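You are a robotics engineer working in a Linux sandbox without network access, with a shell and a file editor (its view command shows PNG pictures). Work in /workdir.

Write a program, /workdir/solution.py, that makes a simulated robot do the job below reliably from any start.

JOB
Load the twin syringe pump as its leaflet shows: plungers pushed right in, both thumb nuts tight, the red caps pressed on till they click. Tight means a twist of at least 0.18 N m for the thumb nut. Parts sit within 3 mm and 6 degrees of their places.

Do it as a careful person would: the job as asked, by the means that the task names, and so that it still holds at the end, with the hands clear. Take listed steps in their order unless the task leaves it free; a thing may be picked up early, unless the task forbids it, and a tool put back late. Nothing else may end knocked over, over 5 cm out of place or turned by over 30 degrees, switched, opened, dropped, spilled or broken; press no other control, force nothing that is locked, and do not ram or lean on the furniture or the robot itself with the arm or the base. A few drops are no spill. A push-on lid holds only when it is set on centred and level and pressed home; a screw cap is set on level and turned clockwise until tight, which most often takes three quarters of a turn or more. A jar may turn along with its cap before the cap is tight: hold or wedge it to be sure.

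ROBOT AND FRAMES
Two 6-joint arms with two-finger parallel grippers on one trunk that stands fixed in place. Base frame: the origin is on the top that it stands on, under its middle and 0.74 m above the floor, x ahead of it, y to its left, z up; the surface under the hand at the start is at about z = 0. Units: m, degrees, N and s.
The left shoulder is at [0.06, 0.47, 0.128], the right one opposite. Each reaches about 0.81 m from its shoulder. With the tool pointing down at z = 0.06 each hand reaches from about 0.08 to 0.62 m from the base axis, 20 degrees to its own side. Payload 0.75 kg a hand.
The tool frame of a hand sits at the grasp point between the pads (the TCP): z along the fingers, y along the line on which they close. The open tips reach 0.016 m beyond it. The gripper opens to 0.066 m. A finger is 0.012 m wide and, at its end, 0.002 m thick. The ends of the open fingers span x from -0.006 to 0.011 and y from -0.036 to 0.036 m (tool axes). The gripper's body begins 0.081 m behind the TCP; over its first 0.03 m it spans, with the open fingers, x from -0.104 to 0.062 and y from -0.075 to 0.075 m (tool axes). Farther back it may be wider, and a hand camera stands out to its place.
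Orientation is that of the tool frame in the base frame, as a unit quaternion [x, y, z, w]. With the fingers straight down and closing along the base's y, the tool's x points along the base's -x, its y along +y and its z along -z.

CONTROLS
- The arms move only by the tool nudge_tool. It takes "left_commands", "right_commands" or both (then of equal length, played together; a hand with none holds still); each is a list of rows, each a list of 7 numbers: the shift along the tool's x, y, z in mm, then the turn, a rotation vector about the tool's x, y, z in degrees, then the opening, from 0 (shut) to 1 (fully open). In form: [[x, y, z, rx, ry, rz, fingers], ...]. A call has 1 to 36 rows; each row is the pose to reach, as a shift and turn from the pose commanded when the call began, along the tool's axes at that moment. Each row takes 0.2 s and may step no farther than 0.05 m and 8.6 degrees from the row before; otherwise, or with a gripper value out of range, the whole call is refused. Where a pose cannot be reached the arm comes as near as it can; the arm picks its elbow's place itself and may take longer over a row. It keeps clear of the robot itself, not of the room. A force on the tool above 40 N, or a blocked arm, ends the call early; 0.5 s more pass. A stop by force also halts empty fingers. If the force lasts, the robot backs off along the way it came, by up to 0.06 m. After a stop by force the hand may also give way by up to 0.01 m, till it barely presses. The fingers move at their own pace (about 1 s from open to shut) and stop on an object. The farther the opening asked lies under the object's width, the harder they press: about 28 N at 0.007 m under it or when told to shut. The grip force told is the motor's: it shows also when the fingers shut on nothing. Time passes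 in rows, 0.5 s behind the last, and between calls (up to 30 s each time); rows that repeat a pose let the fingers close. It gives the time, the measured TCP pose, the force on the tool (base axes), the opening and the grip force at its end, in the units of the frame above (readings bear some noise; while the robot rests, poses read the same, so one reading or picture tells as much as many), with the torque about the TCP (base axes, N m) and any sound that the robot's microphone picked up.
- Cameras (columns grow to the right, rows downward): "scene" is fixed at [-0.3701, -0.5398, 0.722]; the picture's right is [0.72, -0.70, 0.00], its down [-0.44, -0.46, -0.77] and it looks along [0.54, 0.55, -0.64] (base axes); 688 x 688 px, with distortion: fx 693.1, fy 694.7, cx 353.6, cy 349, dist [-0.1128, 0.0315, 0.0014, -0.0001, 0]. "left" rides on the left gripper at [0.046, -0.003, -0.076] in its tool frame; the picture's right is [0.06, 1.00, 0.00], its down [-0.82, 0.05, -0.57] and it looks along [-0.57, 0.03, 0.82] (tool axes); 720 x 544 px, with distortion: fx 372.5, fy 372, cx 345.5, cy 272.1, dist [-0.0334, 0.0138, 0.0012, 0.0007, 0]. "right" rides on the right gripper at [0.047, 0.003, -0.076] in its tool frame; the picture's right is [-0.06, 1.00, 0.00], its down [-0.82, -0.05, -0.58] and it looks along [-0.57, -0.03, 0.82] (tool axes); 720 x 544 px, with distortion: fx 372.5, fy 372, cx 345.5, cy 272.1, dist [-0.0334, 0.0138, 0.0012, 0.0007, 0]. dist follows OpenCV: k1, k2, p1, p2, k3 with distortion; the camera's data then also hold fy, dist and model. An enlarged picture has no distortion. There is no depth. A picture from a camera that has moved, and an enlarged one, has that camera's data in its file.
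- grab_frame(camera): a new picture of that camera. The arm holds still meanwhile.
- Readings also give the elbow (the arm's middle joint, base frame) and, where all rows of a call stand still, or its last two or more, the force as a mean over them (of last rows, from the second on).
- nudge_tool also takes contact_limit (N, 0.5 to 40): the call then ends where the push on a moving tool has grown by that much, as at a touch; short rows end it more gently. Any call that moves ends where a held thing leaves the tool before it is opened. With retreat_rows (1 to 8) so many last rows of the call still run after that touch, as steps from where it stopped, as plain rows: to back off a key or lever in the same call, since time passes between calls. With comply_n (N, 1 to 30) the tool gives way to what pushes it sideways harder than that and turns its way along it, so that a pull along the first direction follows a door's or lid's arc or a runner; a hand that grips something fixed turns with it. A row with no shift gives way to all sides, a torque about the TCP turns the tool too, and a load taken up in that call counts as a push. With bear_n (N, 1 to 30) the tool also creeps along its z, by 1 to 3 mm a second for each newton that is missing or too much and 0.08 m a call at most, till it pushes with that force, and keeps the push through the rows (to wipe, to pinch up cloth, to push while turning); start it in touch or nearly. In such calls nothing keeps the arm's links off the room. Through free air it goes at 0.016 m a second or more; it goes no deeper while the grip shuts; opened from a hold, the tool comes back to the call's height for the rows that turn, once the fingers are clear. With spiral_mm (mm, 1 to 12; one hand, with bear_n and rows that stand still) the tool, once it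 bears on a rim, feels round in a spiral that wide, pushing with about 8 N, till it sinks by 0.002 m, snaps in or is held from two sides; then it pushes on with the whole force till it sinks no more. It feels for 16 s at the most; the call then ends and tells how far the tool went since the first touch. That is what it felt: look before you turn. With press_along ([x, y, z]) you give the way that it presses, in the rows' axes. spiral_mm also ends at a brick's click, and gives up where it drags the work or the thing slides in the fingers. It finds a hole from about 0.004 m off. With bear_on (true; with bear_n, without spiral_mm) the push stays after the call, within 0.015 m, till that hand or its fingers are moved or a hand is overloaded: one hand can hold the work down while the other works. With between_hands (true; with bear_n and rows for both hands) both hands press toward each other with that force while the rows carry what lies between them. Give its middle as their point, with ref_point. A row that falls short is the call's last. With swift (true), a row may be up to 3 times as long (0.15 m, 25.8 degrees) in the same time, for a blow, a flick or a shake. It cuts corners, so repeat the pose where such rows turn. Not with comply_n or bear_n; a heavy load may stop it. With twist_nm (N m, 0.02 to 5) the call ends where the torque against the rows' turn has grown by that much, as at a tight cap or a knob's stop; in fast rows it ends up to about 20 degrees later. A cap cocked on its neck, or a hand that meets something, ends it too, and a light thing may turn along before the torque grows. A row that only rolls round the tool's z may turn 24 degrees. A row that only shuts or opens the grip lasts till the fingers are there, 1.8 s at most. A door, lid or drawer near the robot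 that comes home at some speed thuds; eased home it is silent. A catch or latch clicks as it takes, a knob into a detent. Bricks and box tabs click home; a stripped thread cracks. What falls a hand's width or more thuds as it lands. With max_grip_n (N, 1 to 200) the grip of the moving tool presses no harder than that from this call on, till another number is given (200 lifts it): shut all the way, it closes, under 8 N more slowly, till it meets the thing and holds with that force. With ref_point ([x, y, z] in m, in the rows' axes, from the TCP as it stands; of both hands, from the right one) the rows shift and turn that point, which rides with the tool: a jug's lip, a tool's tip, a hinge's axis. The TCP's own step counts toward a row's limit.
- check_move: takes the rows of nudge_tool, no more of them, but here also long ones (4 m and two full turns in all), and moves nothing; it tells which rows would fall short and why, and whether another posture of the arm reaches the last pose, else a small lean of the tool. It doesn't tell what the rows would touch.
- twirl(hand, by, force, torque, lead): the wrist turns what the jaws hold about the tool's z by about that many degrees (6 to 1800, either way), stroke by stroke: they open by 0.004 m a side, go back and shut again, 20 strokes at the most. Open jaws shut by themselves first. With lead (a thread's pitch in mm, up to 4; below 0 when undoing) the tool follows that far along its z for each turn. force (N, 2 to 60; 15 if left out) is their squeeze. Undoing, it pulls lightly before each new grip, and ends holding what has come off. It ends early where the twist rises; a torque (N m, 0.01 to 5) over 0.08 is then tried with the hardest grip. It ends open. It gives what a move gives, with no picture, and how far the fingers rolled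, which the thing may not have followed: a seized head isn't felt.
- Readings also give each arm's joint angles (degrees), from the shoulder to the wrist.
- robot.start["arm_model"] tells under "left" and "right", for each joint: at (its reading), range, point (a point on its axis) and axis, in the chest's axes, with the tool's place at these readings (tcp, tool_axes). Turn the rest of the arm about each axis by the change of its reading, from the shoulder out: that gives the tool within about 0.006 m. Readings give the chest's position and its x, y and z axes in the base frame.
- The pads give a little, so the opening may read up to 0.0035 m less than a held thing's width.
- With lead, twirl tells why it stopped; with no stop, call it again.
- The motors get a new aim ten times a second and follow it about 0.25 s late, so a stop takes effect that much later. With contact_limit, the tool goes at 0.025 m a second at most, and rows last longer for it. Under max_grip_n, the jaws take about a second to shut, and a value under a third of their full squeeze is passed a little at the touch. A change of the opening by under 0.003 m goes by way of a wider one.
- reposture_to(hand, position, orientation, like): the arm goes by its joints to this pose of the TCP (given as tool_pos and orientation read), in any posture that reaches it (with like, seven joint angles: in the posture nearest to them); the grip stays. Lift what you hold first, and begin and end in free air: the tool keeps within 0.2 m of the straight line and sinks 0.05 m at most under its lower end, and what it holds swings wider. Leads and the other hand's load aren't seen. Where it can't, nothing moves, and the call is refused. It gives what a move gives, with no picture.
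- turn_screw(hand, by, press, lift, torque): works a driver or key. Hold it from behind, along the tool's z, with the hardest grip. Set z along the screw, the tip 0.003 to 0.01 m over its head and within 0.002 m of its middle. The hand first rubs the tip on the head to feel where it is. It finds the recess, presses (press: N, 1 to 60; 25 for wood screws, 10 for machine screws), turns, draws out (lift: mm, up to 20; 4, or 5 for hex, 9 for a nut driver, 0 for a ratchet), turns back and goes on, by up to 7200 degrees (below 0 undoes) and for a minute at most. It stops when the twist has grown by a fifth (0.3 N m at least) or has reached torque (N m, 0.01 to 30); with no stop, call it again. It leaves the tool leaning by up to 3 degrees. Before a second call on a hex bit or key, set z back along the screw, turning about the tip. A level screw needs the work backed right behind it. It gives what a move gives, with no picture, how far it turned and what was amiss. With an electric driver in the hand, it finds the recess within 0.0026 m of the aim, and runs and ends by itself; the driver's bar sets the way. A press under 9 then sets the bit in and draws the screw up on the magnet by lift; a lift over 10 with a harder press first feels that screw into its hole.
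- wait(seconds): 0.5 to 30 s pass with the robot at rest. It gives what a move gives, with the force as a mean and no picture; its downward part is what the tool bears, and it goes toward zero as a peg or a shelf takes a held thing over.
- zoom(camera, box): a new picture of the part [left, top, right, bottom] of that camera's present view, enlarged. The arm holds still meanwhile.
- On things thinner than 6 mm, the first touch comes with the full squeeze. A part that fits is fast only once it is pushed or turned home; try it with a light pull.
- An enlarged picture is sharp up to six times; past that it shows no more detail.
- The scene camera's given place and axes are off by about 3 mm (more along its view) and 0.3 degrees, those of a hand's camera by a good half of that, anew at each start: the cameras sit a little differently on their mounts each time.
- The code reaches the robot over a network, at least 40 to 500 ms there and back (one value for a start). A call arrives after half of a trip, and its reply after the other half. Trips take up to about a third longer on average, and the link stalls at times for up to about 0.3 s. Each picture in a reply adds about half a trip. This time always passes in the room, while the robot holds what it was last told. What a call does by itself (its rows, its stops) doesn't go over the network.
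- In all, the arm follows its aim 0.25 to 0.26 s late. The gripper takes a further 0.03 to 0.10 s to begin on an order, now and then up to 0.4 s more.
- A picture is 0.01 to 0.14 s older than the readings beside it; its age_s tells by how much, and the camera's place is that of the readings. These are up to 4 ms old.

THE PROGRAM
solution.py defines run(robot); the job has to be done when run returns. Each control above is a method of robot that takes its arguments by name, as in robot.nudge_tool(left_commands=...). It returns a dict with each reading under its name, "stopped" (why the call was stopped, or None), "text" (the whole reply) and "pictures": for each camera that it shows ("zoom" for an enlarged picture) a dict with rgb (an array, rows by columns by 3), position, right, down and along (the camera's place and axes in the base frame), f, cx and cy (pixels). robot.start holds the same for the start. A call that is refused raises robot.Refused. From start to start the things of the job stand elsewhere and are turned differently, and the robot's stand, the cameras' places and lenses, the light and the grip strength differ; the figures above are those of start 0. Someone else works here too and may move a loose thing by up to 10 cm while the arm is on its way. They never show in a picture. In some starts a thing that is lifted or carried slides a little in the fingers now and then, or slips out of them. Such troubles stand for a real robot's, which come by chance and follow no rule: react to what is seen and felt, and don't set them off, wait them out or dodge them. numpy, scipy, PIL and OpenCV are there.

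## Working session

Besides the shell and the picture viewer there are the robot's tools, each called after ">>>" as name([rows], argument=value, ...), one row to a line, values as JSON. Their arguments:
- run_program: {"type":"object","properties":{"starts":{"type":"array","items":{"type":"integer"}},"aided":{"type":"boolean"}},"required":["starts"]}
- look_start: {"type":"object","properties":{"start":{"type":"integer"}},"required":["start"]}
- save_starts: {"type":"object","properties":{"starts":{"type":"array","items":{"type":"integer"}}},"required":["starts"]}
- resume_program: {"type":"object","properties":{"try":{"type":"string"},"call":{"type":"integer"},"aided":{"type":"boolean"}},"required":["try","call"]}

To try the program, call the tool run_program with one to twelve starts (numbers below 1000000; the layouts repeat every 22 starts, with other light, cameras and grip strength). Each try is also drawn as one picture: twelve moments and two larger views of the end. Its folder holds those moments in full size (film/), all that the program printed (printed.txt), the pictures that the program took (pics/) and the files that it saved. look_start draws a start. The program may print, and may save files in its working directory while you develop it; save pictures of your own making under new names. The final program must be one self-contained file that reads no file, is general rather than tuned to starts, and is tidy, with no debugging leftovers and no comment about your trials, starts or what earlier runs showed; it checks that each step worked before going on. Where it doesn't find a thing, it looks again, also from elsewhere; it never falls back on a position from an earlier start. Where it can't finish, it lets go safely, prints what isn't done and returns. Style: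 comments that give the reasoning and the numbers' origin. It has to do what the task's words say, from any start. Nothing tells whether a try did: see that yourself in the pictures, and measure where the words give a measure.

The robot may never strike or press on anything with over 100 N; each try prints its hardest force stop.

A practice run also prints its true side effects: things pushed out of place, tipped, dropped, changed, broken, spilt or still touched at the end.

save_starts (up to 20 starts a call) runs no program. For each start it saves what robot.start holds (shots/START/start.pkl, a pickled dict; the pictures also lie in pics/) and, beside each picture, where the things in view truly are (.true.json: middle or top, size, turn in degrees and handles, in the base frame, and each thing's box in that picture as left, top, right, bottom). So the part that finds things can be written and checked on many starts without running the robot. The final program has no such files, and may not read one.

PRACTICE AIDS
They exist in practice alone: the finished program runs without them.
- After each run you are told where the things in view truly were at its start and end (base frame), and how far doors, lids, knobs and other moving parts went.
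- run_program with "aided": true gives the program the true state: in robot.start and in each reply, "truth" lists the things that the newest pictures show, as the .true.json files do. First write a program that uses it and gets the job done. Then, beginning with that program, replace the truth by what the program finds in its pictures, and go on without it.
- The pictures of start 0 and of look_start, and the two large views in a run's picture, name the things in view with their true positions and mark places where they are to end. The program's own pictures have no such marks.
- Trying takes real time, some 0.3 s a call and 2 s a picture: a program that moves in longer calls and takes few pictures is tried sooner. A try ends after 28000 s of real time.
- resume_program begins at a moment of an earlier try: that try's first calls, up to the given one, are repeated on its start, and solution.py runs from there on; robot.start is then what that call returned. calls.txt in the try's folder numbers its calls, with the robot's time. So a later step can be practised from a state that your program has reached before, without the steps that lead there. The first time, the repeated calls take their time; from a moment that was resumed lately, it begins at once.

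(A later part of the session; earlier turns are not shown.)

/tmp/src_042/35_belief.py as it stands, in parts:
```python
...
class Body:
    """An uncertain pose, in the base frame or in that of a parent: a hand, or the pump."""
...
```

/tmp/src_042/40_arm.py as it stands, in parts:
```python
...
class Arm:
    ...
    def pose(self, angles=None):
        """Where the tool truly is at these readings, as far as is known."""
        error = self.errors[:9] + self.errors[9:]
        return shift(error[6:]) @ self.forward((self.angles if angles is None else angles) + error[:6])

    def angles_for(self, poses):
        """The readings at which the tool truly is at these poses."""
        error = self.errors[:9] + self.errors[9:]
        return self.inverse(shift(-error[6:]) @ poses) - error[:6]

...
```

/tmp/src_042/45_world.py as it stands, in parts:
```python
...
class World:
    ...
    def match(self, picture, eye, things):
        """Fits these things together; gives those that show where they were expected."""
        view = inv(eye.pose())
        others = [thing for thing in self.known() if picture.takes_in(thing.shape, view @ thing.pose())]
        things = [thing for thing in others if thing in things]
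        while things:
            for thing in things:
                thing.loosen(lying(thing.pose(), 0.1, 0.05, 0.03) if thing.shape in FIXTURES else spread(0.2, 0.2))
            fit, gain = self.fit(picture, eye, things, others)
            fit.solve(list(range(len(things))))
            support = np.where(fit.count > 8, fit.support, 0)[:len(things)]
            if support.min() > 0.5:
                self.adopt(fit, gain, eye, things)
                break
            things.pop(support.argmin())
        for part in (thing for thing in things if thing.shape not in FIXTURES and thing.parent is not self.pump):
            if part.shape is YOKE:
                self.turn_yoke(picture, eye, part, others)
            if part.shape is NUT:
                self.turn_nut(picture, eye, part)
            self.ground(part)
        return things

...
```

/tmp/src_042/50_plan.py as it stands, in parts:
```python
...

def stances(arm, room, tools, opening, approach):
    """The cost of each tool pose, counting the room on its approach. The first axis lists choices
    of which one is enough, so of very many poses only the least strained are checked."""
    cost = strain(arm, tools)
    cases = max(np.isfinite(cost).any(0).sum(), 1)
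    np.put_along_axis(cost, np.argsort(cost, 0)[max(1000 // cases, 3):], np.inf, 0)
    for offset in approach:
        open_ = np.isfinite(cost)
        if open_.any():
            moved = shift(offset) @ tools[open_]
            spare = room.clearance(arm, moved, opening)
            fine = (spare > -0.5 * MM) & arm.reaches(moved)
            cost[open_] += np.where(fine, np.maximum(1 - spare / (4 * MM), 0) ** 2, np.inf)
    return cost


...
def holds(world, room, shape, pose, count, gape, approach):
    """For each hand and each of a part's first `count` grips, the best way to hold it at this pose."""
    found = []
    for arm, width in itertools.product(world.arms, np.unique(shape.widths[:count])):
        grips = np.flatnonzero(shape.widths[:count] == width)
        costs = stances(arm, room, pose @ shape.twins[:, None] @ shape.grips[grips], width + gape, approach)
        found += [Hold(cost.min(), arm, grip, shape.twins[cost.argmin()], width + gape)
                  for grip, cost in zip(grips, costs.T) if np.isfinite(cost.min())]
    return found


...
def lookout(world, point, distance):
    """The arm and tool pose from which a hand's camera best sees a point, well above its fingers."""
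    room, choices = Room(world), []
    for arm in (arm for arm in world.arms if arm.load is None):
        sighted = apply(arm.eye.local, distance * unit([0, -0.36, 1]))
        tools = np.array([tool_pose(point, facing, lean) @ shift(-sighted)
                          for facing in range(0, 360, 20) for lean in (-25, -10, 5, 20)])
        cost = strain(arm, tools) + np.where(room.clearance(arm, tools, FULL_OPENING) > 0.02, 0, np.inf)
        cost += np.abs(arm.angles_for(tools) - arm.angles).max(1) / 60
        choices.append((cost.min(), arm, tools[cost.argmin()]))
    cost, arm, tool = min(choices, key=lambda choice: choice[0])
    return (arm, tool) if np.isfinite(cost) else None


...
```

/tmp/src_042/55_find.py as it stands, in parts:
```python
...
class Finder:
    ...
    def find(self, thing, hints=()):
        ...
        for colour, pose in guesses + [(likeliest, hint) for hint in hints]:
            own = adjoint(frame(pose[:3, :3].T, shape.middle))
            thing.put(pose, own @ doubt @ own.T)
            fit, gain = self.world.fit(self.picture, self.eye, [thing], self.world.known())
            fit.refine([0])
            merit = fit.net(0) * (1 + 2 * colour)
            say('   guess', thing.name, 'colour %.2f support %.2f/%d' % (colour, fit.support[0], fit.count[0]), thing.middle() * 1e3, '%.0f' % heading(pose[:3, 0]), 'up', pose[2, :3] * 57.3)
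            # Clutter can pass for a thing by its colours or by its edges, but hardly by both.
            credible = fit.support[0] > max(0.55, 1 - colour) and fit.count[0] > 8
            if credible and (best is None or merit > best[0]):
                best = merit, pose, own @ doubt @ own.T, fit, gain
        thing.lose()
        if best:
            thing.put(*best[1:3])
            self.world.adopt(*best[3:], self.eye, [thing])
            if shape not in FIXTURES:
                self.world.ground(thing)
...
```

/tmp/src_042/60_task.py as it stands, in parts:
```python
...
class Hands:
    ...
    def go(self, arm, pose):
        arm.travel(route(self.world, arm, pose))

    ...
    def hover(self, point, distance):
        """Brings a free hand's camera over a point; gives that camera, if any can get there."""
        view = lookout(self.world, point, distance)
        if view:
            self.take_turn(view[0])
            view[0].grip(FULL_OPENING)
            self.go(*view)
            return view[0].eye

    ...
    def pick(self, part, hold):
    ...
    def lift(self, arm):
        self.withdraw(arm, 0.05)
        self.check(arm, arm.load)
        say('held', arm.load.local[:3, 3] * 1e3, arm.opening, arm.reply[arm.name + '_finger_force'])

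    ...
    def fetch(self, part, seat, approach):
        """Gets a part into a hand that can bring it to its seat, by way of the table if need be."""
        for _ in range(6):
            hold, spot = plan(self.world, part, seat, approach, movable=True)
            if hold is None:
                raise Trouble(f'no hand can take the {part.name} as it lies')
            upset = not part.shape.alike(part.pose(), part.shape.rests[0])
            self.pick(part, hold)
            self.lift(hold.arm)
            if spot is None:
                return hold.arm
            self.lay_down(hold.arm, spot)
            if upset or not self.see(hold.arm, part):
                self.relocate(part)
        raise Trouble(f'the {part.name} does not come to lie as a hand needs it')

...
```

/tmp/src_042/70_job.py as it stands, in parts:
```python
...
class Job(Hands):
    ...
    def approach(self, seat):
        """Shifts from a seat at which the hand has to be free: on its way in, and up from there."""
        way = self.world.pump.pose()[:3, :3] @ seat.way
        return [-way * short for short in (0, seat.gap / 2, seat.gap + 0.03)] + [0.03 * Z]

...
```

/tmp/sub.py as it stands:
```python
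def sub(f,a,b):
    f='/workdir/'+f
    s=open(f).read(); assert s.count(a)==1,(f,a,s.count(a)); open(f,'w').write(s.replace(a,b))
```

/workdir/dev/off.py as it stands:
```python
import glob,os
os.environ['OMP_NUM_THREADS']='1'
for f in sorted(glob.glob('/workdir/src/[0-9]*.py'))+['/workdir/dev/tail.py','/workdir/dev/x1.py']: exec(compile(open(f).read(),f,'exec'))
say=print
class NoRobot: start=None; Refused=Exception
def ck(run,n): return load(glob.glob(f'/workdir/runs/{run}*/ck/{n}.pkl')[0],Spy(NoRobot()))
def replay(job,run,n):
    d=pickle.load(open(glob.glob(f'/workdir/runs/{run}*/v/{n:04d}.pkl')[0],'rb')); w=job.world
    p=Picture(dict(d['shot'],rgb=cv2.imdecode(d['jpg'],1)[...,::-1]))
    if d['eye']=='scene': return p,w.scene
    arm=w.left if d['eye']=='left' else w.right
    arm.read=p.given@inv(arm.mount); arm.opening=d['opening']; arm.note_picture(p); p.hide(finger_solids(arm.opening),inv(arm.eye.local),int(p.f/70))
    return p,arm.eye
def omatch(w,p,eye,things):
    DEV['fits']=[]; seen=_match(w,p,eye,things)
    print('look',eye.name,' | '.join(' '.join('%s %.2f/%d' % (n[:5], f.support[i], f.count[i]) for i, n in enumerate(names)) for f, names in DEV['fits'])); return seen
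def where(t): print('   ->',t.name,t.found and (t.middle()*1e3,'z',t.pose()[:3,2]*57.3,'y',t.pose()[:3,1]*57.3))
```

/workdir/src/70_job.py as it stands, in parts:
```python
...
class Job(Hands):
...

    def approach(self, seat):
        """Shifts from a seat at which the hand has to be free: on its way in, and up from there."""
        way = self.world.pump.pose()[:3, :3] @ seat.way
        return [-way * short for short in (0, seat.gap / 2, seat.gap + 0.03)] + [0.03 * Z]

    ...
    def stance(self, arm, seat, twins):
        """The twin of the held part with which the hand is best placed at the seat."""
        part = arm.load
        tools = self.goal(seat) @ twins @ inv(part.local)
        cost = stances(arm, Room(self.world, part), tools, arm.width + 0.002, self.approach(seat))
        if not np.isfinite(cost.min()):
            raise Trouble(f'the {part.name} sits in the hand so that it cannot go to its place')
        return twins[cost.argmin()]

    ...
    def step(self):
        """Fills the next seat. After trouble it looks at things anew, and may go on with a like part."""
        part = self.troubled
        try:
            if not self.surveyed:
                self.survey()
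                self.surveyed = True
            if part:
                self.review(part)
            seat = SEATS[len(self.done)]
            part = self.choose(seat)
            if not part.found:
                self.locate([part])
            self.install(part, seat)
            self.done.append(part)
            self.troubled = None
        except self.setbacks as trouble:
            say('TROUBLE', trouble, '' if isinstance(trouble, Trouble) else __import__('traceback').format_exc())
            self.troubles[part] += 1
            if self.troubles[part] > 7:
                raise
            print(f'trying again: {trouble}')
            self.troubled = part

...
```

```bash
cd /workdir; cat src/40_arm*; cat /tmp/t19.py; cat dev/tail.py
```

```text
# ----------------------------------------------------------------------------------------------
# The arms.
# ----------------------------------------------------------------------------------------------

# Links in m, from the robot's arm model: the upper arm runs 0.3 up and 0.06 ahead to the elbow.
UPPER_ARM, CRANK, FOREARM, HAND = np.hypot(.06, .3), np.degrees(np.arctan2(.06, .3)), 0.3, 0.2
# The joints' ranges less a few degrees. Near 0 the wrist's pitch is singular, so it stays above 15.
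LOWEST, HIGHEST = np.array([-170, -98, 30, -170, 15, -168]), np.array([170, 66, 168, 170, 120, 168])
FULL_OPENING = 0.066
# N m a degree with which each joint's motor pulls toward its aim.
STIFFNESS = np.array([0.75, 4.6, 4.0, 1.35, 0.65, 0.2])
# What the joints' true angles differ from their readings by: a part that stays for the whole start
# (degrees, then m of the shoulder's place), and a part that changes with the posture.
LASTING = np.r_[1.2, 1.2, 1.2, 2.5, 2.5, 2.5, 3 * MM, 3 * MM, 2 * MM]
PASSING = np.r_[.3, .3, .3, .7, .7, .7, 1.5 * MM, 1.5 * MM, 1.5 * MM]


class Trouble(Exception):
    """A step did not go as meant; the text says what was seen or felt."""


class Arm:
    """One arm: its kinematics, its errors in the filter, and moves that allow for its friction.

    Joint angles are six, in degrees, each positive about its own axis.
    """

    found = True

    def __init__(self, robot, belief, name):
        self.robot, self.belief, self.name = robot, belief, name
        self.shoulder = np.array([0.06, 0.47 if name == 'left' else -0.47, 0.128])
        self.slot, self.errors = belief.enrol(self, 18), np.zeros(18)
        belief.reset(self.slot, np.diag(np.r_[LASTING, PASSING] ** 2))
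        self.sounds = []
        self.note(robot.start)
        self.aim, self.looked_at = self.angles, self.angles
        self.play = np.zeros(6)
        self.fingers = min(self.opening / FULL_OPENING, 1)
        self.load = self.width = self.source = None  # the part held, its width there, and where it lay
        self.eye = Body(belief, name)
        self.mount, self.pictures = inv(self.read) @ Picture(robot.start['pictures'][name]).given, 0
        self.eye.put(self.pose() @ self.mount, spread(1.8, 0.25), self)

    def forward(self, q):
        elbow = shift(self.shoulder) @ spin(Z, q[0]) @ spin(Y, q[1]) @ shift([.06, 0, .3])
        wrist = elbow @ spin(Y, q[2]) @ shift(FOREARM * Z)
        return wrist @ spin(Z, q[3]) @ spin(Y, q[4]) @ spin(Z, q[5]) @ shift(HAND * Z)

    def inverse(self, poses):
        """Joint angles for one pose or many, elbow up; beyond reach the elbow is left straight."""
        wrist = poses[..., :3, 3] - HAND * poses[..., :3, 2] - self.shoulder
        out, up = np.hypot(wrist[..., 0], wrist[..., 1]), wrist[..., 2]
        bend = np.arccos(np.clip((out ** 2 + up ** 2 - UPPER_ARM ** 2 - FOREARM ** 2)
                                 / (2 * UPPER_ARM * FOREARM), -1, 1))
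        yaw = np.arctan2(wrist[..., 1], wrist[..., 0])
        lean = np.arctan2(out, up) - np.arctan2(FOREARM * np.sin(bend), UPPER_ARM + FOREARM * np.cos(bend))
        forearm = Rotation.from_euler('ZY', np.stack([yaw, lean + bend], -1)).as_matrix()
        W = np.swapaxes(forearm, -1, -2) @ poses[..., :3, :3]
        q = [yaw, lean, bend, np.arctan2(W[..., 1, 2], W[..., 0, 2]), np.arccos(np.clip(W[..., 2, 2], -1, 1)),
             np.arctan2(W[..., 2, 1], -W[..., 2, 0])]
        return np.degrees(np.stack(q, -1)) + [0, -CRANK, CRANK, 0, 0, 0]

    def note(self, reply):
        self.reply = reply
        turn = Rotation.from_quat(reply[self.name + '_orientation']).as_matrix()
        self.read = frame(turn, reply[self.name + '_tool_pos'])
        self.angles = self.inverse(self.read)
        self.opening = reply[self.name + '_opening']
        self.force = np.array(reply[self.name + '_force'])
        for line in reply['text'].splitlines():
            if line.startswith('heard:'):
                self.sounds += re.findall('snap|pop', line)

    def pose(self, angles=None):
        """Where the tool truly is at these readings, as far as is known."""
        error = self.errors[:9] + self.errors[9:]
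        return shift(error[6:]) @ self.forward((self.angles if angles is None else angles) + error[:6])

    def angles_for(self, poses):
        """The readings at which the tool truly is at these poses."""
        error = self.errors[:9] + self.errors[9:]
        return self.inverse(shift(-error[6:]) @ poses) - error[:6]

    def reaches(self, poses):
        q = self.angles_for(poses)
        return np.all((q > LOWEST) & (q < HIGHEST), -1)

    def forearms(self, poses):
        """Points along the forearm for each of these tool poses."""
        yaw, lean = np.radians(self.angles_for(poses)[:, :2] + [0, CRANK]).T
        elbow = self.shoulder + UPPER_ARM * np.c_[np.sin(lean) * np.cos(yaw), np.sin(lean) * np.sin(yaw), np.cos(lean)]
        return np.linspace(elbow, poses[:, :3, 3] - HAND * poses[:, :3, 2], 7, axis=1)

    def slope(self):
        own = np.kron(np.eye(2), self.pose()[:3, :3].T) @ np.c_[self.jacobian(np.zeros(3)), np.eye(6, 3)]
        slope = np.zeros((6, len(self.belief.covariance)))
        slope[:, self.slot] = np.tile(own, 2)
        return slope

    def correct(self, change):
        self.errors = self.errors + change

    def note_picture(self, picture):
        """Takes the readings from a picture's camera pose, and loosens the filter for the way since
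        the last: the posture's share of the error is forgotten over about 60 degrees of travel."""
        # The camera's pose is given more finely than the tool's; where it sits is averaged over pictures.
        self.pictures += 1
        self.mount = between(self.mount, inv(self.read) @ picture.given, 1 / self.pictures)
        self.angles = self.inverse(picture.given @ inv(self.mount))
        kept = np.exp(-(np.linalg.norm(self.angles - self.looked_at) + 0.5) / 60)
        passing, covariance = slice(self.slot.start + 9, self.slot.stop), self.belief.covariance
        covariance[passing] *= kept
        covariance[:, passing] *= kept
        covariance[passing, passing] += np.diag(PASSING ** 2) * (1 - kept ** 2)
        self.errors[9:] *= kept
        self.looked_at = self.angles

    def friction(self):
        """How far (degrees) each joint trails its aim: half the gap between going up and going down.

        The shoulder's grows with the weight that it bears, and so with the wrist's reach.
        """
        pose = self.pose()
        reach = np.hypot(*(pose[:3, 3] - HAND * pose[:3, 2] - self.shoulder)[:2])
        return np.array([0.33, max(1.5 * reach, 0.4), 0.45, 0.1, 0.1, 0.33])

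    def send(self, aims, **options):
        """Sends joint aims as rows. Gives why the robot stopped them, or None."""
        aims = list(aims)
        while aims:
            start = self.forward(self.aim)
            # A row's turn counts from the call's start, so a call has to end short of half a turn.
            turned = np.cumsum([apart(self.forward(a), self.forward(b))[1] for a, b in zip([self.aim] + aims, aims)])
            count = min((turned < 165).sum(), 36)
            batch, aims = aims[:count], aims[count:]
            steps = [step_between(start, self.forward(aim)) for aim in batch]
            rows = [[*map(float, np.r_[s[:3] / MM, np.degrees(s[3:]), self.fingers])] for s in steps]
            self.note(self.robot.nudge_tool(**{self.name + '_commands': rows}, **options))
            # A row that falls short ends the call as well, and the robot then aims at what it has reached.
            stopped = self.reply['stopped'] or ''.join(re.findall('out of reach.*', self.reply['text']))
            if stopped:
                self.aim, self.play = self.angles, np.zeros(6)
                return stopped
            self.aim = batch[-1]
        return None

    def follow(self, path):
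        """Moves through these readings. A joint that turns back is first led across its friction."""
        band, play, passed, aim, aims = 0.85 * self.friction(), self.play, self.angles, self.aim, []
        for angles in path:
            step = np.where(np.abs(angles - passed) > 0.03, angles - passed, 0)
            led = np.where(step > 0, np.maximum(play, band), np.where(step < 0, np.minimum(play, -band), play))
            aim, play, passed = aim + step + led - play, led, passed + step
            aims.append(aim)
        stopped = self.send(aims + aims[-1:] * (len(aims) > 2))
        if not stopped:
            short = np.abs(path[-1] - path[0]).max() < 4
            self.play = np.clip(play + short * (passed - self.angles), -1.5 * band, 1.5 * band)
        return stopped

    def travel(self, path):
        stopped = self.follow(path)
        if stopped:
            raise Trouble(f'the {self.name} arm was stopped on its way: {stopped}')

    def line(self, pose, pace=10 * MM):
        """Readings along the straight line from here to a pose, a row (0.2 s) apart."""
        here = self.pose()
        distance, turn = apart(here, pose)
        rows = int(max(distance / pace, turn / 3)) + 1
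        return self.angles_for(np.array([between(here, pose, (k + 1) / rows) for k in range(rows)]))

    def jacobian(self, point):
        """How a point of the tool shifts, and the tool turns (base axes), for a degree of each joint."""
        here = self.pose() @ shift(point)
        steps = [step_between(here, self.pose(self.angles + 0.01 * j) @ shift(point)) for j in np.eye(6)]
        return np.kron(np.eye(2), here[:3, :3]) @ np.transpose(steps) / 0.01

    def miss(self, pose, point, free):
        """The shift (base axes) that a point of the tool lacks; along `free` it counts a fifth."""
        miss = apply(pose, point) - apply(self.pose(), point)
        return miss - 0.8 * free * (miss @ free)

    def trim(self, pose, point, free):
        """A small correction. The big joints stick and then jump, so the wrist does what it can."""
        here = self.pose()
        lacking = np.r_[apply(pose, point) - apply(here, point), here[:3, :3] @ step_between(here, pose)[3:]]
        weights = np.eye(6) / np.radians(1)
        weights[:3, :3] = (np.eye(3) - 0.8 * np.outer(free, free)) / (0.3 * MM)
        slope = weights @ self.jacobian(point)
        reluctance = np.diag(1 / np.array([.15, .1, .15, 1, 1, 1]) ** 2)
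        step = np.linalg.solve(slope.T @ slope + reluctance, slope.T @ weights @ lacking)
        before, change = self.angles, step + self.lead(step, 0.7) - self.play
        stopped = self.send(np.linspace(self.aim, self.aim + change, 6)[1:])
        if stopped:
            raise Trouble(f'the {self.name} arm was stopped: {stopped}')
        band = 1.3 * self.friction()
        self.play = np.clip(self.play + change - (self.angles - before), -band, band)

    def lead(self, step, share):
        """The lead over their friction that the joints need for this step; a slight one asks less."""
        band = share * self.friction()
        full = np.where(step > 0, np.maximum(self.play, band), np.minimum(self.play, -band))
        return self.play + np.minimum(np.abs(step) / 0.08, 1) * (full - self.play)

    def settle(self, pose, within=1 * MM, point=np.zeros(3), free=np.zeros(3), tries=7):
        """Goes straight to a pose in free air, then corrects till a point of the tool is there.

        Each move scatters by about 1 mm, so the corrections go on till one happens to end well.
        """
        slack = self.aim - self.angles - self.play
        for _ in range(tries):
            distance, turn = apart(self.pose() @ shift(point), pose @ shift(point))
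            if np.linalg.norm(self.miss(pose, point, free)) < within and turn < 0.6 + 0.4 * within / MM:
                break
            if distance > 3.5 * MM or turn > 1:
                self.travel(self.line(pose))
            else:
                self.trim(pose, point, free)
            if self.borne(-Z, point, slack + self.play) > 8:  # it stands on something: this is as low as it gets
                say('   settle stands on something', self.miss(pose, point, free) * 1e3, self.force)
                self.relieve(slack)
                break

    def give(self, point):
        """The degrees by which each joint yields to a newton, or a newton metre, at a point of the tool."""
        return np.degrees(self.jacobian(point).T) / STIFFNESS[:, None]

    def borne(self, way, point, free_lag):
        """The force (N) that holds a point of the tool up along `way`.

        The reported force is mostly the big joints' friction (up to 20 N upward), so the load is
        reckoned from how much more the joints lag behind their aims than they do in free air.
        """
        # What each joint tells is blurred by its friction, by a seat's side forces (2 N, 0.1 N m) and
        # by the scatter of each call's aim, which is large in the joints of a stretched arm.
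        give, scatter = self.give(point), np.linalg.inv(self.jacobian(np.zeros(3)))
        blur = (np.diag(0.5 * self.friction() + 0.1) ** 2 + give * np.repeat([2, 0.1], 3) ** 2 @ give.T
                + scatter @ spread(0.7, 0.3) @ scatter.T)
        bend = give[:, :3] @ way
        weights = np.linalg.solve(blur, bend)
        return max(weights @ (self.aim - self.angles - free_lag) / (weights @ bend), self.force[2] - 20)

    def relieve(self, slack):
        self.send(np.linspace(self.aim, self.angles + slack, 4)[1:])
        self.play = np.zeros(6)

    def push(self, goal, way, force, point):
        """Moves along `way` to the pose `goal`, or till a point of the tool is held up with so many
        newtons, and then takes the load off."""
        def at(short):
            return self.angles_for(shift(-way * short) @ goal)

        def distance():
            return (apply(goal, point) - apply(self.pose(), point)) @ way
        left = aimed = distance()
        slack, lead = self.aim - self.angles - self.play, self.lead(at(left - 3 * MM) - at(left), 0.85)
        borne, heard, begun = 0, len(self.sounds), left
        while left > 0.5 * MM and borne < force and aimed > -0.03 and 'snap' not in self.sounds[heard:]:
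            # Strides grow once the mouth of a seat is passed, and shrink with the load (about 1 N a mm).
            aimed -= min(np.clip(0.6 * (begun - left), 3 * MM, 9 * MM), left + 0.5 * MM, (force + 1 - borne) * 0.8 * MM)
            # The soft wrist is led by what the load bends it.
            aim = at(aimed) + slack + lead + 0.8 * max(borne, 0) * (self.give(point)[:, :3] @ way) * [0, 0, 0, 1, 1, 1]
            if self.send(np.linspace(self.aim, aim, 5)[1:]):
                return
            left, borne = distance(), self.borne(way, point, slack + lead)
            say('   push left %.1f borne %.1f' % (left * 1e3, borne), (apply(self.pose(), point) - apply(goal, point) + way * left) * 1e3, step_between(goal, self.pose())[3:] * 57.3, 'F', self.force)
        self.play = lead
        if borne > 2 and 'snap' not in self.sounds[heard:]:  # a pull of 1 N would undo a snap
            self.relieve(slack)

    def roll(self, degrees):
        """Turns the last joint alone; gives the torque (N m) that it then bears, friction included."""
        stopped = self.send(np.linspace(self.aim, self.aim + np.eye(6)[5] * degrees, int(abs(degrees) / 20) + 2)[1:])
        # Pads that slip round a tight nut count as a loss of the held thing; the torque tells the rest.
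        if stopped and 'left the tool' not in stopped:
            raise Trouble(f'the {self.name} wrist was stopped: {stopped}')
        self.play[5] = np.sign(degrees) * self.friction()[5]
        return -self.forward(self.angles)[:3, 2] @ self.reply[self.name + '_ft_torque']

    def holding(self):
        """Whether the fingers stand as wide as the load; their pads give by up to 3.5 mm."""
        return -0.006 < self.opening - self.width < 0.004

    def grip(self, opening, squeeze=200):
        self.fingers = float(np.clip(opening / FULL_OPENING, 0, 1))
        return self.send([self.aim] * 2, max_grip_n=squeeze)
exec(open('/workdir/dev/off.py').read())
np.set_printoptions(precision=1, suppress=True, linewidth=200)
P=pickle.load(open('/workdir/runs/043_start53/probe.pkl','rb'))
job=ck('042_start53',581); w=job.world
for a in w.arms: a.errors[:]=0
room=Room(w); room.placed=room.placed[:1]; room.corners=np.concatenate([s.corners for s in MAST])
L=[]; why=collections.Counter()
for d in P:
    m=re.search(r'\(row (\d+): ([^;]*);',d['text'])
    why[m[2] if m else d['text'][:50]]+=1
    if m and "robot's body" in m[2] and int(m[1])>3:
        T=d['poses'][int(m[1])-2]; arm=w.left if d['arm']=='left' else w.right
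        solids,pts=hand_model(.043); W=apply(T,pts)
        dist=np.min([s.distance(W) for s in MAST],0); k=dist.argmin()
        up=shift(.2*Z); room.placed=[(MAST,up)]; room.corners=apply(up,np.concatenate([s.corners for s in MAST]))
        L.append((room.clearance(arm,(up@T)[None],.043)[0]*1e3,dist[k]*1e3,*W[k]*1e3,*pts[k]*1e3,*d['par'],T))
print(why); L.sort(key=lambda r:-r[0]); A=np.array([r[:-1] for r in L]); print(len(A),np.percentile(A[:,0],[0,10,25,50,75,90,97,100]))
print(A[:25]); print(A[::20])
pickle.dump([r[-1] for r in L],open('/tmp/lim.pkl','wb'))

# ======================================================================= DEV TAIL
import sys, os, time, pickle
sys.path.insert(0, '/workdir/dev')
np.set_printoptions(precision=1, suppress=True, linewidth=170)
DEV = dict(calls=0, pic=0, t0=time.time(), fit=None, quiet=False)
def say(*a):
    with open('log.txt', 'a') as o: print('[%d]' % DEV['calls'], *a, file=o)
def heading(v): return np.degrees(np.arctan2(v[1], v[0]))
World.left=property(lambda s:s.arms[0]); World.right=property(lambda s:s.arms[1])
class Spy:
    def __init__(s, robot): s._r = robot; s.start = robot.start; s.Refused = robot.Refused
    def __getattr__(s, n):
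        f = getattr(s._r, n)
        def g(**k):
            r = f(**k); DEV['calls'] += 1; DEV['last'] = r
            with open('replies.txt', 'a') as o: o.write('--- %d %s %s\n%s\n' % (DEV['calls'], n, {a: b for a, b in k.items() if 'commands' not in a}, r['text']))
            if r.get('stopped'): say('STOPPED', n, r['stopped'])
            for l in r['text'].split('\n'):
                if 'sound' in l or 'heard' in l: say('SOUND', l)
            return r
        return g
def draw(fit, gap=3):
    pic = fit.picture; im = pic.rgb.copy(); im[pic.hidden > 0] = im[pic.hidden > 0] // 4 * 3 + np.uint8([20, 0, 20])
    try:
        e = Edges(pic, fit.placed(), list(range(len(fit.things))), gap); u, _ = fit.linearise(e)
        for p, s in zip(u, e.signed): cv2.circle(im, tuple(np.round(p).astype(int)), 0, (255, 0, 255) if s else (0, 255, 255), 1)
    except Exception as x: pass
    return im
U6 = np.r_[1e3, 1e3, 1e3, 57.3, 57.3, 57.3]
_fit, _match, _picture = World.fit, World.match, World.picture
def fit_(s, *a, **k):
    r = _fit(s, *a, **k); DEV['fit'] = r[0]; DEV['fits'].append((r[0], [t.name for t in a[2]])); return r
def picture_(s, eye, *a, **k):
    p = _picture(s, eye, *a, **k); os.makedirs('v', exist_ok=True)
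    DEV['shot'] = DEV['last']['pictures']['zoom']
    return p
def match_(s, picture, eye, things, *a, **k):
    DEV['fits'] = []; t = time.time(); b = {x: inv(eye.pose()) @ x.pose() for x in s.known()}; e0 = eye.pose()
    seen = _match(s, picture, eye, things, *a, **k)
    txt = ' | '.join(' '.join('%s %.2f/%d' % (n[:5], f.support[i], f.count[i]) for i, n in enumerate(names)) for f, names in DEV['fits'])
    say('look', eye.name, txt, 'cam', step_between(e0, eye.pose()) * U6, '%.1fs' % (time.time() - t))
    if DEV['fits']: cv2.imwrite('v/%04d.jpg' % DEV['calls'], draw(DEV['fit'])[..., ::-1], [cv2.IMWRITE_JPEG_QUALITY, 92])
    with open('v/%04d.pkl' % DEV['calls'], 'wb') as o:
        sh = {k: v for k, v in DEV['shot'].items() if k != 'rgb'}
        pickle.dump(dict(shot=sh, jpg=cv2.imencode('.jpg', picture.rgb[..., ::-1], [cv2.IMWRITE_JPEG_QUALITY, 97, cv2.IMWRITE_JPEG_SAMPLING_FACTOR, cv2.IMWRITE_JPEG_SAMPLING_FACTOR_444])[1], eye=eye.name, cam=eye.pose(), mount=eye.local,
            opening=eye.parent.opening if eye.parent else None, angles=eye.parent.angles if eye.parent else None,
            things=[(x.name, inv(eye.pose()) @ x.pose(), b.get(x), x in seen, x.parent.name if x.parent else None) for x in s.known()]), o)
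    return seen
DEV['fits'] = []
World.fit, World.match, World.picture = fit_, match_, picture_
SHAPES = {k: v for k, v in globals().items() if isinstance(v, Shape)}
CLASSES = {k: v for k, v in globals().items() if isinstance(v, type) and v.__module__ == Shape.__module__}
def save(job, tag):
    class P(pickle.Pickler):
        def persistent_id(s, o):
            if isinstance(o, Spy): return 'robot'
            if o is job.setbacks: return 'setbacks'
            if isinstance(o, Shape): return [k for k, v in SHAPES.items() if v is o][0]
            if isinstance(o, type) and CLASSES.get(o.__name__) is o: return 'class ' + o.__name__
    os.makedirs('ck', exist_ok=True)
    w = job.world
    for a in w.arms: a.reply = {k: v for k, v in a.reply.items() if k != 'pictures'}
    with open('ck/%d.pkl' % DEV['calls'], 'wb') as o: P(o).dump((job, {k: v for k, v in w.robot.start.items()} if not os.path.exists('ck/start') else None))
    if not os.path.exists('ck/start'): open('ck/start', 'w').write(str(DEV['calls']))
    say('CHECKPOINT', tag)
def load(path, robot):
    class U(pickle.Unpickler):
        def persistent_load(s, k): return robot if k == 'robot' else (Trouble, robot.Refused, ValueError) if k == 'setbacks' else CLASSES[k[6:]] if k.startswith('class ') else SHAPES[k]
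    d = os.path.dirname(path)
    robot.start = U(open(d + '/' + open(d + '/start').read() + '.pkl', 'rb')).load()[1]
    DEV['calls'] = int(os.path.basename(path)[:-4])
    job = U(open(path, 'rb')).load()[0]
    for o, d in [(job, dict(troubled=None, troubles=collections.Counter(), surveyed=True, setbacks=(Trouble, robot.Refused, ValueError))), (job.world, dict(decoys=[], mat_end=job.world.pump.middle()[1] - .62))] + [(a, dict(width=None, source=None)) for a in job.world.arms]:
        for k, v in d.items():
            if not hasattr(o, k): setattr(o, k, v)
    return job
def truth_init(w, tr):
    def put(shape, T, d): [t for t in w.things if t.shape is shape and not t.found][0].put(T, d)
    bs = [np.array(t['centre']) for t in tr if t['name'] == 'syringe barrel']
    for t in tr:
        c = np.array(t['centre']); n = t['name']
        if n == 'syringe pump': put(PUMP, shift(c * [1, 1, 0] + [0, 0, .007]), spread([1, 1, .1], [.05, .05, .3]))
        if n == 'syringe barrel': put(BARREL, shift(c - [0, .0495, 0]), spread([1, 1, 1], [1, .1, 1]))
        if n == 'plunger': put(PLUNGER, shift(c - [0, .0625, 0]), spread([1, 1, 1], [1, .1, 1]))
        if n == 'tip cap': put(CAP, shift(c - [0, .011, 0]), spread([1, 1, 1], [1, .1, 1]))
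        if n == 'thumb nut': put(NUT, shift(c - [0, 0, .007]), spread(1, [1 + t['tilt'], 1 + t['tilt'], .1]))
        if n == 'clamp bar': put(BAR, frame(rot(Z, t['yaw'] + 90), c - [0, 0, .0045]), spread(1, 1 + t['tilt']))
        if n == 'pusher yoke': put(YOKE, frame(rot(Z, t['yaw'] + 90), c) @ shift([0, -.007, -.0175]), spread(1, 1 + t['tilt']))
    put(BOARD, shift(np.mean(bs, 0) * [1, 1, 0] + [.055, -.091, 0]), spread([2, 2, .1], [.05, .05, 1.5]))

_send=Arm.send
def send_(s,aims,**k):
    aims=list(aims); b=(s.aim,s.angles); r=_send(s,aims,**k)
    w=np.r_[s.reply[s.name+'_force'],s.reply[s.name+'_ft_torque']]
    with open('joints.pkl','ab') as o: pickle.dump(dict(call=DEV['calls'],arm=s.name,aim0=b[0],q0=b[1],aims=np.array(aims),q=s.angles,tau=-np.degrees(s.jacobian(np.zeros(3)).T@w),load=s.load and s.load.name,stop=r,tag=DEV.get('tag')),o)
    return r
Arm.send=send_
```

```bash
cd /workdir; cp -r src /tmp/src_043; cat dev/sub.py; cat dev/off.py; cat /tmp/t13.py; cat /tmp/t18.py; cat dev/x3.py dev/x1.py; cat build.sh
```

```text
def sub(f,a,b):
    f='/workdir/'+f
    s=open(f).read(); assert s.count(a)==1,(f,a,s.count(a)); open(f,'w').write(s.replace(a,b))
import glob,os
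os.environ['OMP_NUM_THREADS']='1'
for f in sorted(glob.glob('/workdir/src/[0-9]*.py'))+['/workdir/dev/tail.py','/workdir/dev/x1.py']: exec(compile(open(f).read(),f,'exec'))
say=print
class NoRobot: start=None; Refused=Exception
def ck(run,n): return load(glob.glob(f'/workdir/runs/{run}*/ck/{n}.pkl')[0],Spy(NoRobot()))
def replay(job,run,n):
    d=pickle.load(open(glob.glob(f'/workdir/runs/{run}*/v/{n:04d}.pkl')[0],'rb')); w=job.world
    p=Picture(dict(d['shot'],rgb=cv2.imdecode(d['jpg'],1)[...,::-1]))
    if d['eye']=='scene': return p,w.scene
    arm=w.left if d['eye']=='left' else w.right
    arm.read=p.given@inv(arm.mount); arm.opening=d['opening']; arm.note_picture(p); p.hide(finger_solids(arm.opening),inv(arm.eye.local),int(p.f/70))
    return p,arm.eye
def omatch(w,p,eye,things):
    DEV['fits']=[]; seen=_match(w,p,eye,things)
    print('look',eye.name,' | '.join(' '.join('%s %.2f/%d' % (n[:5], f.support[i], f.count[i]) for i, n in enumerate(names)) for f, names in DEV['fits'])); return seen
def where(t): print('   ->',t.name,t.found and (t.middle()*1e3,'z',t.pose()[:3,2]*57.3,'y',t.pose()[:3,1]*57.3))
exec(open('/workdir/dev/off.py').read())
np.set_printoptions(precision=1, suppress=True, linewidth=200)
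for n in (581,622,674,718,798):
    job=ck('042_start53',n); w=job.world
    part=[t for t in w.known(NUT) if t not in job.done][0]; room=Room(w,part); where(part)
    print('board',w.board.pose()[:3,3]*1e3,heading(w.board.pose()[:3,0]))
    h,s=plan(w,part,job.goal(SEATS[7]),job.approach(SEATS[7]),True)
    T=part.pose()@h.twin@NUT.grips[h.grip]
    print(' plan x',heading(T[:3,0]),room.clearance(h.arm,T[None],h.opening)*1e3, 'was at',heading(w.left.pose()[:3,0]))
exec(open('/workdir/dev/off.py').read())
np.set_printoptions(precision=1, suppress=True, linewidth=200)
job=ck('042_start47',581); w=job.world; arm=w.right; part=arm.load; seat=SEATS[6]; room=Room(w,part)
T=job.goal(seat)@inv(part.local); print('q',arm.angles_for(T),'strain',strain(arm,T[None]),[room.clearance(arm,(shift(o)@T)[None],arm.width+.002)*1e3 for o in job.approach(seat)], T[:3,2],T[:3,0])
T=job.goal(seat)@YOKE.grips[16]; print('q',arm.angles_for(T),'strain',strain(arm,T[None]),[room.clearance(arm,(shift(o)@T)[None],arm.width+.01)*1e3 for o in job.approach(seat)], T[:3,2],T[:3,0])
job=ck('042_start53',422); w=job.world; seat=SEATS[4]; part=job.choose(seat); room=Room(w,part)
for h in holds(w,room,PLUNGER,job.goal(seat),PLUNGER.seating,LOOSE,job.approach(seat)):
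    T=job.goal(seat)@h.twin@PLUNGER.grips[h.grip]
    print(h.arm.name,h.grip,'%.1f'%h.cost,'strain',strain(h.arm,T[None]),'q',h.arm.angles_for(T),np.array([room.clearance(h.arm,(shift(o)@T)[None],h.opening)[0]*1e3 for o in job.approach(seat)]))
_run=run; _step=Job.step
CAP_TROUBLES=12
def step_(s):
    if sum(s.troubles.values())>=CAP_TROUBLES: raise Trouble('dev cap')
    (save if s.surveyed else lambda *a:0)(s,'seat %d %s'%(len(s.done),SEATS[len(s.done)].shape.name)); _step(s)
Job.step=step_
def run(robot):
    try: _run(Spy(robot))
    except Exception:
        import traceback; say('CRASH',traceback.format_exc()); raise
    say('END')
_survey=Job.survey
def survey_(s):
    _survey(s); s.surveyed=True; save(s,'seat 0 barrel')
Job.survey=survey_
def status(job,thing,tag=''):
    T=inv(job.world.pump.pose())@thing.pose(); say('  ==',tag,thing.name,T[:3,3]*1e3,'y',T[:3,1]*57.3,'z',T[:3,2]*57.3)
def S(*p): return shift(np.array(p)*MM)
def begin(robot):
    job=Job(Spy(robot)); job.survey(); return job
def snap(job,eye,points,closest):
    job.world.match(job.world.picture(eye,points,closest),eye,[])
#!/bin/bash
# ./build.sh            -> final solution.py (say lines stripped);  ./build.sh x.py -> dev build with tail + experiment
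cd /workdir
python - "$@" <<'PY'
import sys,glob,re
parts=[open(f).read().strip('\n') for f in sorted(glob.glob('src/[0-9]*.py'))]
if len(sys.argv)>1: parts+=[open('dev/tail.py').read()]+[open(f).read() for f in sys.argv[1:]]
s='\n\n\n'.join(parts)+'\n'
if len(sys.argv)==1:
    s=''.join(l for l in s.splitlines(True) if not re.match(r'\s*(if [^:]*: )?say\(',l))
    assert 'say(' not in s
compile(s,'solution.py','exec'); open('solution.py','w').write(s)
PY
```

```bash
cd /workdir/dev; cat > /tmp/e1.py <<'EOF'
from sub import sub
sub('src/45_world.py','fit.count > 8','fit.count > 6')
sub('src/55_find.py','fit.count[0] > 8','fit.count[0] > 6')
sub('src/70_job.py','def approach(self, seat):','def approach(self, seat, run_up=0.03):')
sub('src/70_job.py','seat.gap + 0.03)] + [0.03 * Z]','seat.gap + run_up)] + [run_up * Z]')
sub('src/70_job.py','arm.width + 0.002, self.approach(seat))','arm.width + 0.002, self.approach(seat, 0.015))')
sub('src/70_job.py','self.troubles[part] > 7','self.troubles[part] > 12')
sub('src/40_arm.py',"""        self.eye = Body(belief, name)
""","""        self.spent = []  # tool poses that are not to be tried again: failed takes, views already had
        self.eye = Body(belief, name)
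""")
sub('src/50_plan.py',"""def stances(arm, room, tools, opening, approach):""",'''def staleness(arm, tools):
    """The cost of being like a pose that was tried before: within some 30 mm and 50 degrees of it."""
    likeness = [np.exp(-((tools - spent)[..., :3, :] ** 2).sum(-2) @ [0.7, 0.7, 0.7, 0.03 ** -2])
                for spent in arm.spent]
    return 6 * np.sum(likeness, 0)


def stances(arm, room, tools, opening, approach):''')
sub('src/50_plan.py',"""        costs = stances(arm, room, pose @ shape.twins[:, None] @ shape.grips[grips], width + gape, approach)
""","""        tools = pose @ shape.twins[:, None] @ shape.grips[grips]
        costs = stances(arm, room, tools, width + gape, approach) + staleness(arm, tools)
""")
sub('src/50_plan.py',"""        cost += np.abs(arm.angles_for(tools) - arm.angles).max(1) / 60
""","""        cost += np.abs(arm.angles_for(tools) - arm.angles).max(1) / 60 + staleness(arm, tools)
""")
sub('src/60_task.py',"""            self.go(*view)
""","""            view[0].spent.append(view[1])
            self.go(*view)
""")
sub('src/60_task.py',"""            self.pick(part, hold)
            self.lift(hold.arm)
""","""            hold.arm.spent.append(part.pose() @ hold.twin @ part.shape.grips[hold.grip])  # till it has worked
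            self.pick(part, hold)
            self.lift(hold.arm)
            hold.arm.spent.pop()
""")
sub('dev/tail.py',"dict(width=None, source=None)","dict(width=None, source=None, spent=[])")
sub('dev/x3.py',"CAP_TROUBLES=12","CAP_TROUBLES=18")
EOF
PYTHONPATH=. python /tmp/e1.py; cp ../src/50_plan.py /tmp/50_before_mast.py; python /tmp/t19.py
```

```text
Counter({"the arm would meet the robot's body": 350, 'joint 6 at its end (1 is at the shoulder)': 109, 'every row is in reach': 41})
348 [-28.5 -23.5 -18.1 -11.8  -4.7   2.5   7.5  15.1]
[[  15.1   15.1   25.3   -1.8   86.9    8.   -22.9   16.    18.6    0.1  -42.3  -15.2]
 [  14.2   14.2   44.3   37.4   44.2   -2.   -22.9   16.    49.     0.1  -38.8    0.8]
 [  11.4   11.4   36.6  -47.4   41.4   10.6   28.2    3.3  -51.2    0.   -32.4   20.1]
 [  11.2   11.2   21.2   36.2   85.5    9.3  -25.6    9.7   53.7    0.1  -28.2  -18.5]
 [  10.1   10.1   57.8    3.5   40.1   -2.   -22.9   16.    18.2    0.1  -34.   -16.5]
 [   8.7    9.1   18.2  -54.2   14.9    8.    22.9   16.   -73.6    0.   -36.3  -22.9]
 [   8.6    9.8   49.3   32.3   36.    14.5  -35.9  -15.7   35.6    0.   -29.   -42.5]
 [   8.4   11.2   10.6  -36.2   80.6   22.    61.4  -38.   -97.7    0.   -44.9  -11.5]
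 [   7.9    7.9   26.6   49.6   36.9    9.3  -25.6    9.7   61.7    0.   -33.    -1.6]
 [   7.8   13.1   38.1  -50.4   42.    11.9   30.8   -3.   -48.9    0.   -23.2   31.5]
 [   7.7    9.3   60.6    3.5   38.2    7.9  -38.6  -22.   -21.6    0.    37.1 -120.9]
 [   7.4    7.9    0.1  -60.5   22.8   10.6   28.2    3.3  -94.7    0.   -33.9  -35.1]
 [   7.3   11.4   62.     5.6   39.8  -13.4  -35.9  -15.7   10.2    0.    -0.7  -92.3]
 [   6.9    6.9   50.9   13.5   36.9    3.    21.3   16.     0.     0.   -25.9   30.2]
 [   6.4    6.4    8.8   -0.9  114.4    8.    22.9   16.   -35.8    0.1  -33.6   10.9]
 [   6.2   11.9    0.9  -28.2  164.5  -42.    77.   -75.    18.5    0.1   21.3  137.6]
 [   6.1    7.3    7.9  -56.6   37.3  -13.4   35.9  -15.7  -62.9    0.    26.5   66.1]
 [   5.7    5.7  -16.9   51.1   26.8   -2.   -22.9   16.    94.7    0.    42.1  -52.6]
 [   5.3    5.3    6.4  -55.1   34.3    8.    22.9   16.   -93.5    0.   -29.3  -57.5]
 [   5.1   10.9   19.2   11.2   93.2   14.   -77.   -75.    19.9    0.     0.   -62.7]
 [   4.7   10.7  -10.2   35.7  201.    68.   -22.   -84.    44.4    0.1  -12.2  -17.6]
 [   4.5    8.6   14.5   33.6   90.9    9.3  -25.6    9.7   68.6    0.1  -23.9    7. ]
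 [   4.3    9.9   -2.    13.3  167.7   42.    77.   -75.   -21.4    0.1  -23.2   53.2]
 [   3.9    9.5   18.5  -29.4   90.3  -14.   -77.   -75.   -14.7    0.     0.   -97.4]
 [   3.8    9.5   14.9    7.6  103.5   14.    77.   -75.    24.8    0.     0.   104.1]]
[[  15.1   15.1   25.3   -1.8   86.9    8.   -22.9   16.    18.6    0.1  -42.3  -15.2]
 [   4.7   10.7  -10.2   35.7  201.    68.   -22.   -84.    44.4    0.1  -12.2  -17.6]
 [   2.     6.2    7.5  -31.2  112.7   22.    61.4  -38.   -53.     0.1  -40.9   56.6]
 [  -2.1    3.2   16.9  -28.2   68.2  -10.    61.4  -38.   -54.1    0.    -1.1   48.5]
 [  -4.2    1.5    5.9   22.4  106.4   14.   -77.   -75.    26.8    0.     9.9  -56.3]
 [  -5.4    0.6  -10.    25.6  147.9   14.   -77.  -111.    65.7    0.     0.   -28.5]
 [  -7.1   -1.1   -5.2  -16.   137.5 -108.    32.   -85.     5.     0.1    0.   176.4]
 [  -9.4   -3.4  -46.8   21.6  175.5 -108.    32.  -150.    46.6    0.     0.  -175.6]
 [ -10.8   -4.8  -10.1    1.8  141.5 -108.     0.   -85.     3.2    0.    23.6 -178.9]
 [ -12.3   -6.3  -21.5  -18.7  165.8   42.    77.   -93.   -42.9    0.1    0.    37.4]
 [ -13.4   -7.8  -29.1   17.2  181.9  -14.   -77.   -75.    74.6    0.1    0.   -50.4]
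 [ -14.7  -10.    -4.8   -2.3  102.2   68.    22.   -63.   -50.9    0.     0.   -28.8]
 [ -16.4  -11.7  -16.5   -3.6  138.7   68.   -22.   -63.    -1.7    0.1    0.   -16.3]
 [ -18.   -12.   -57.2  -13.   285.3 -108.     0.   -85.   -53.4    0.2    0.   156.4]
 [ -19.7  -13.7  -29.6   11.3  123.6  -82.    32.   -85.    55.4    0.     0.  -166.4]
 [ -22.2  -16.2  -23.     8.8  124.6  -82.    32.   -85.    28.7    0.     0.   175.1]
 [ -24.   -18.   -75.2   -7.   329.6 -108.   -32.   -85.   -96.2    0.2    0.   141.3]
 [ -26.8  -14.7  -45.3   10.3  212.6   68.   -22.   -84.   -15.     0.2   35.4  -26. ]]
```

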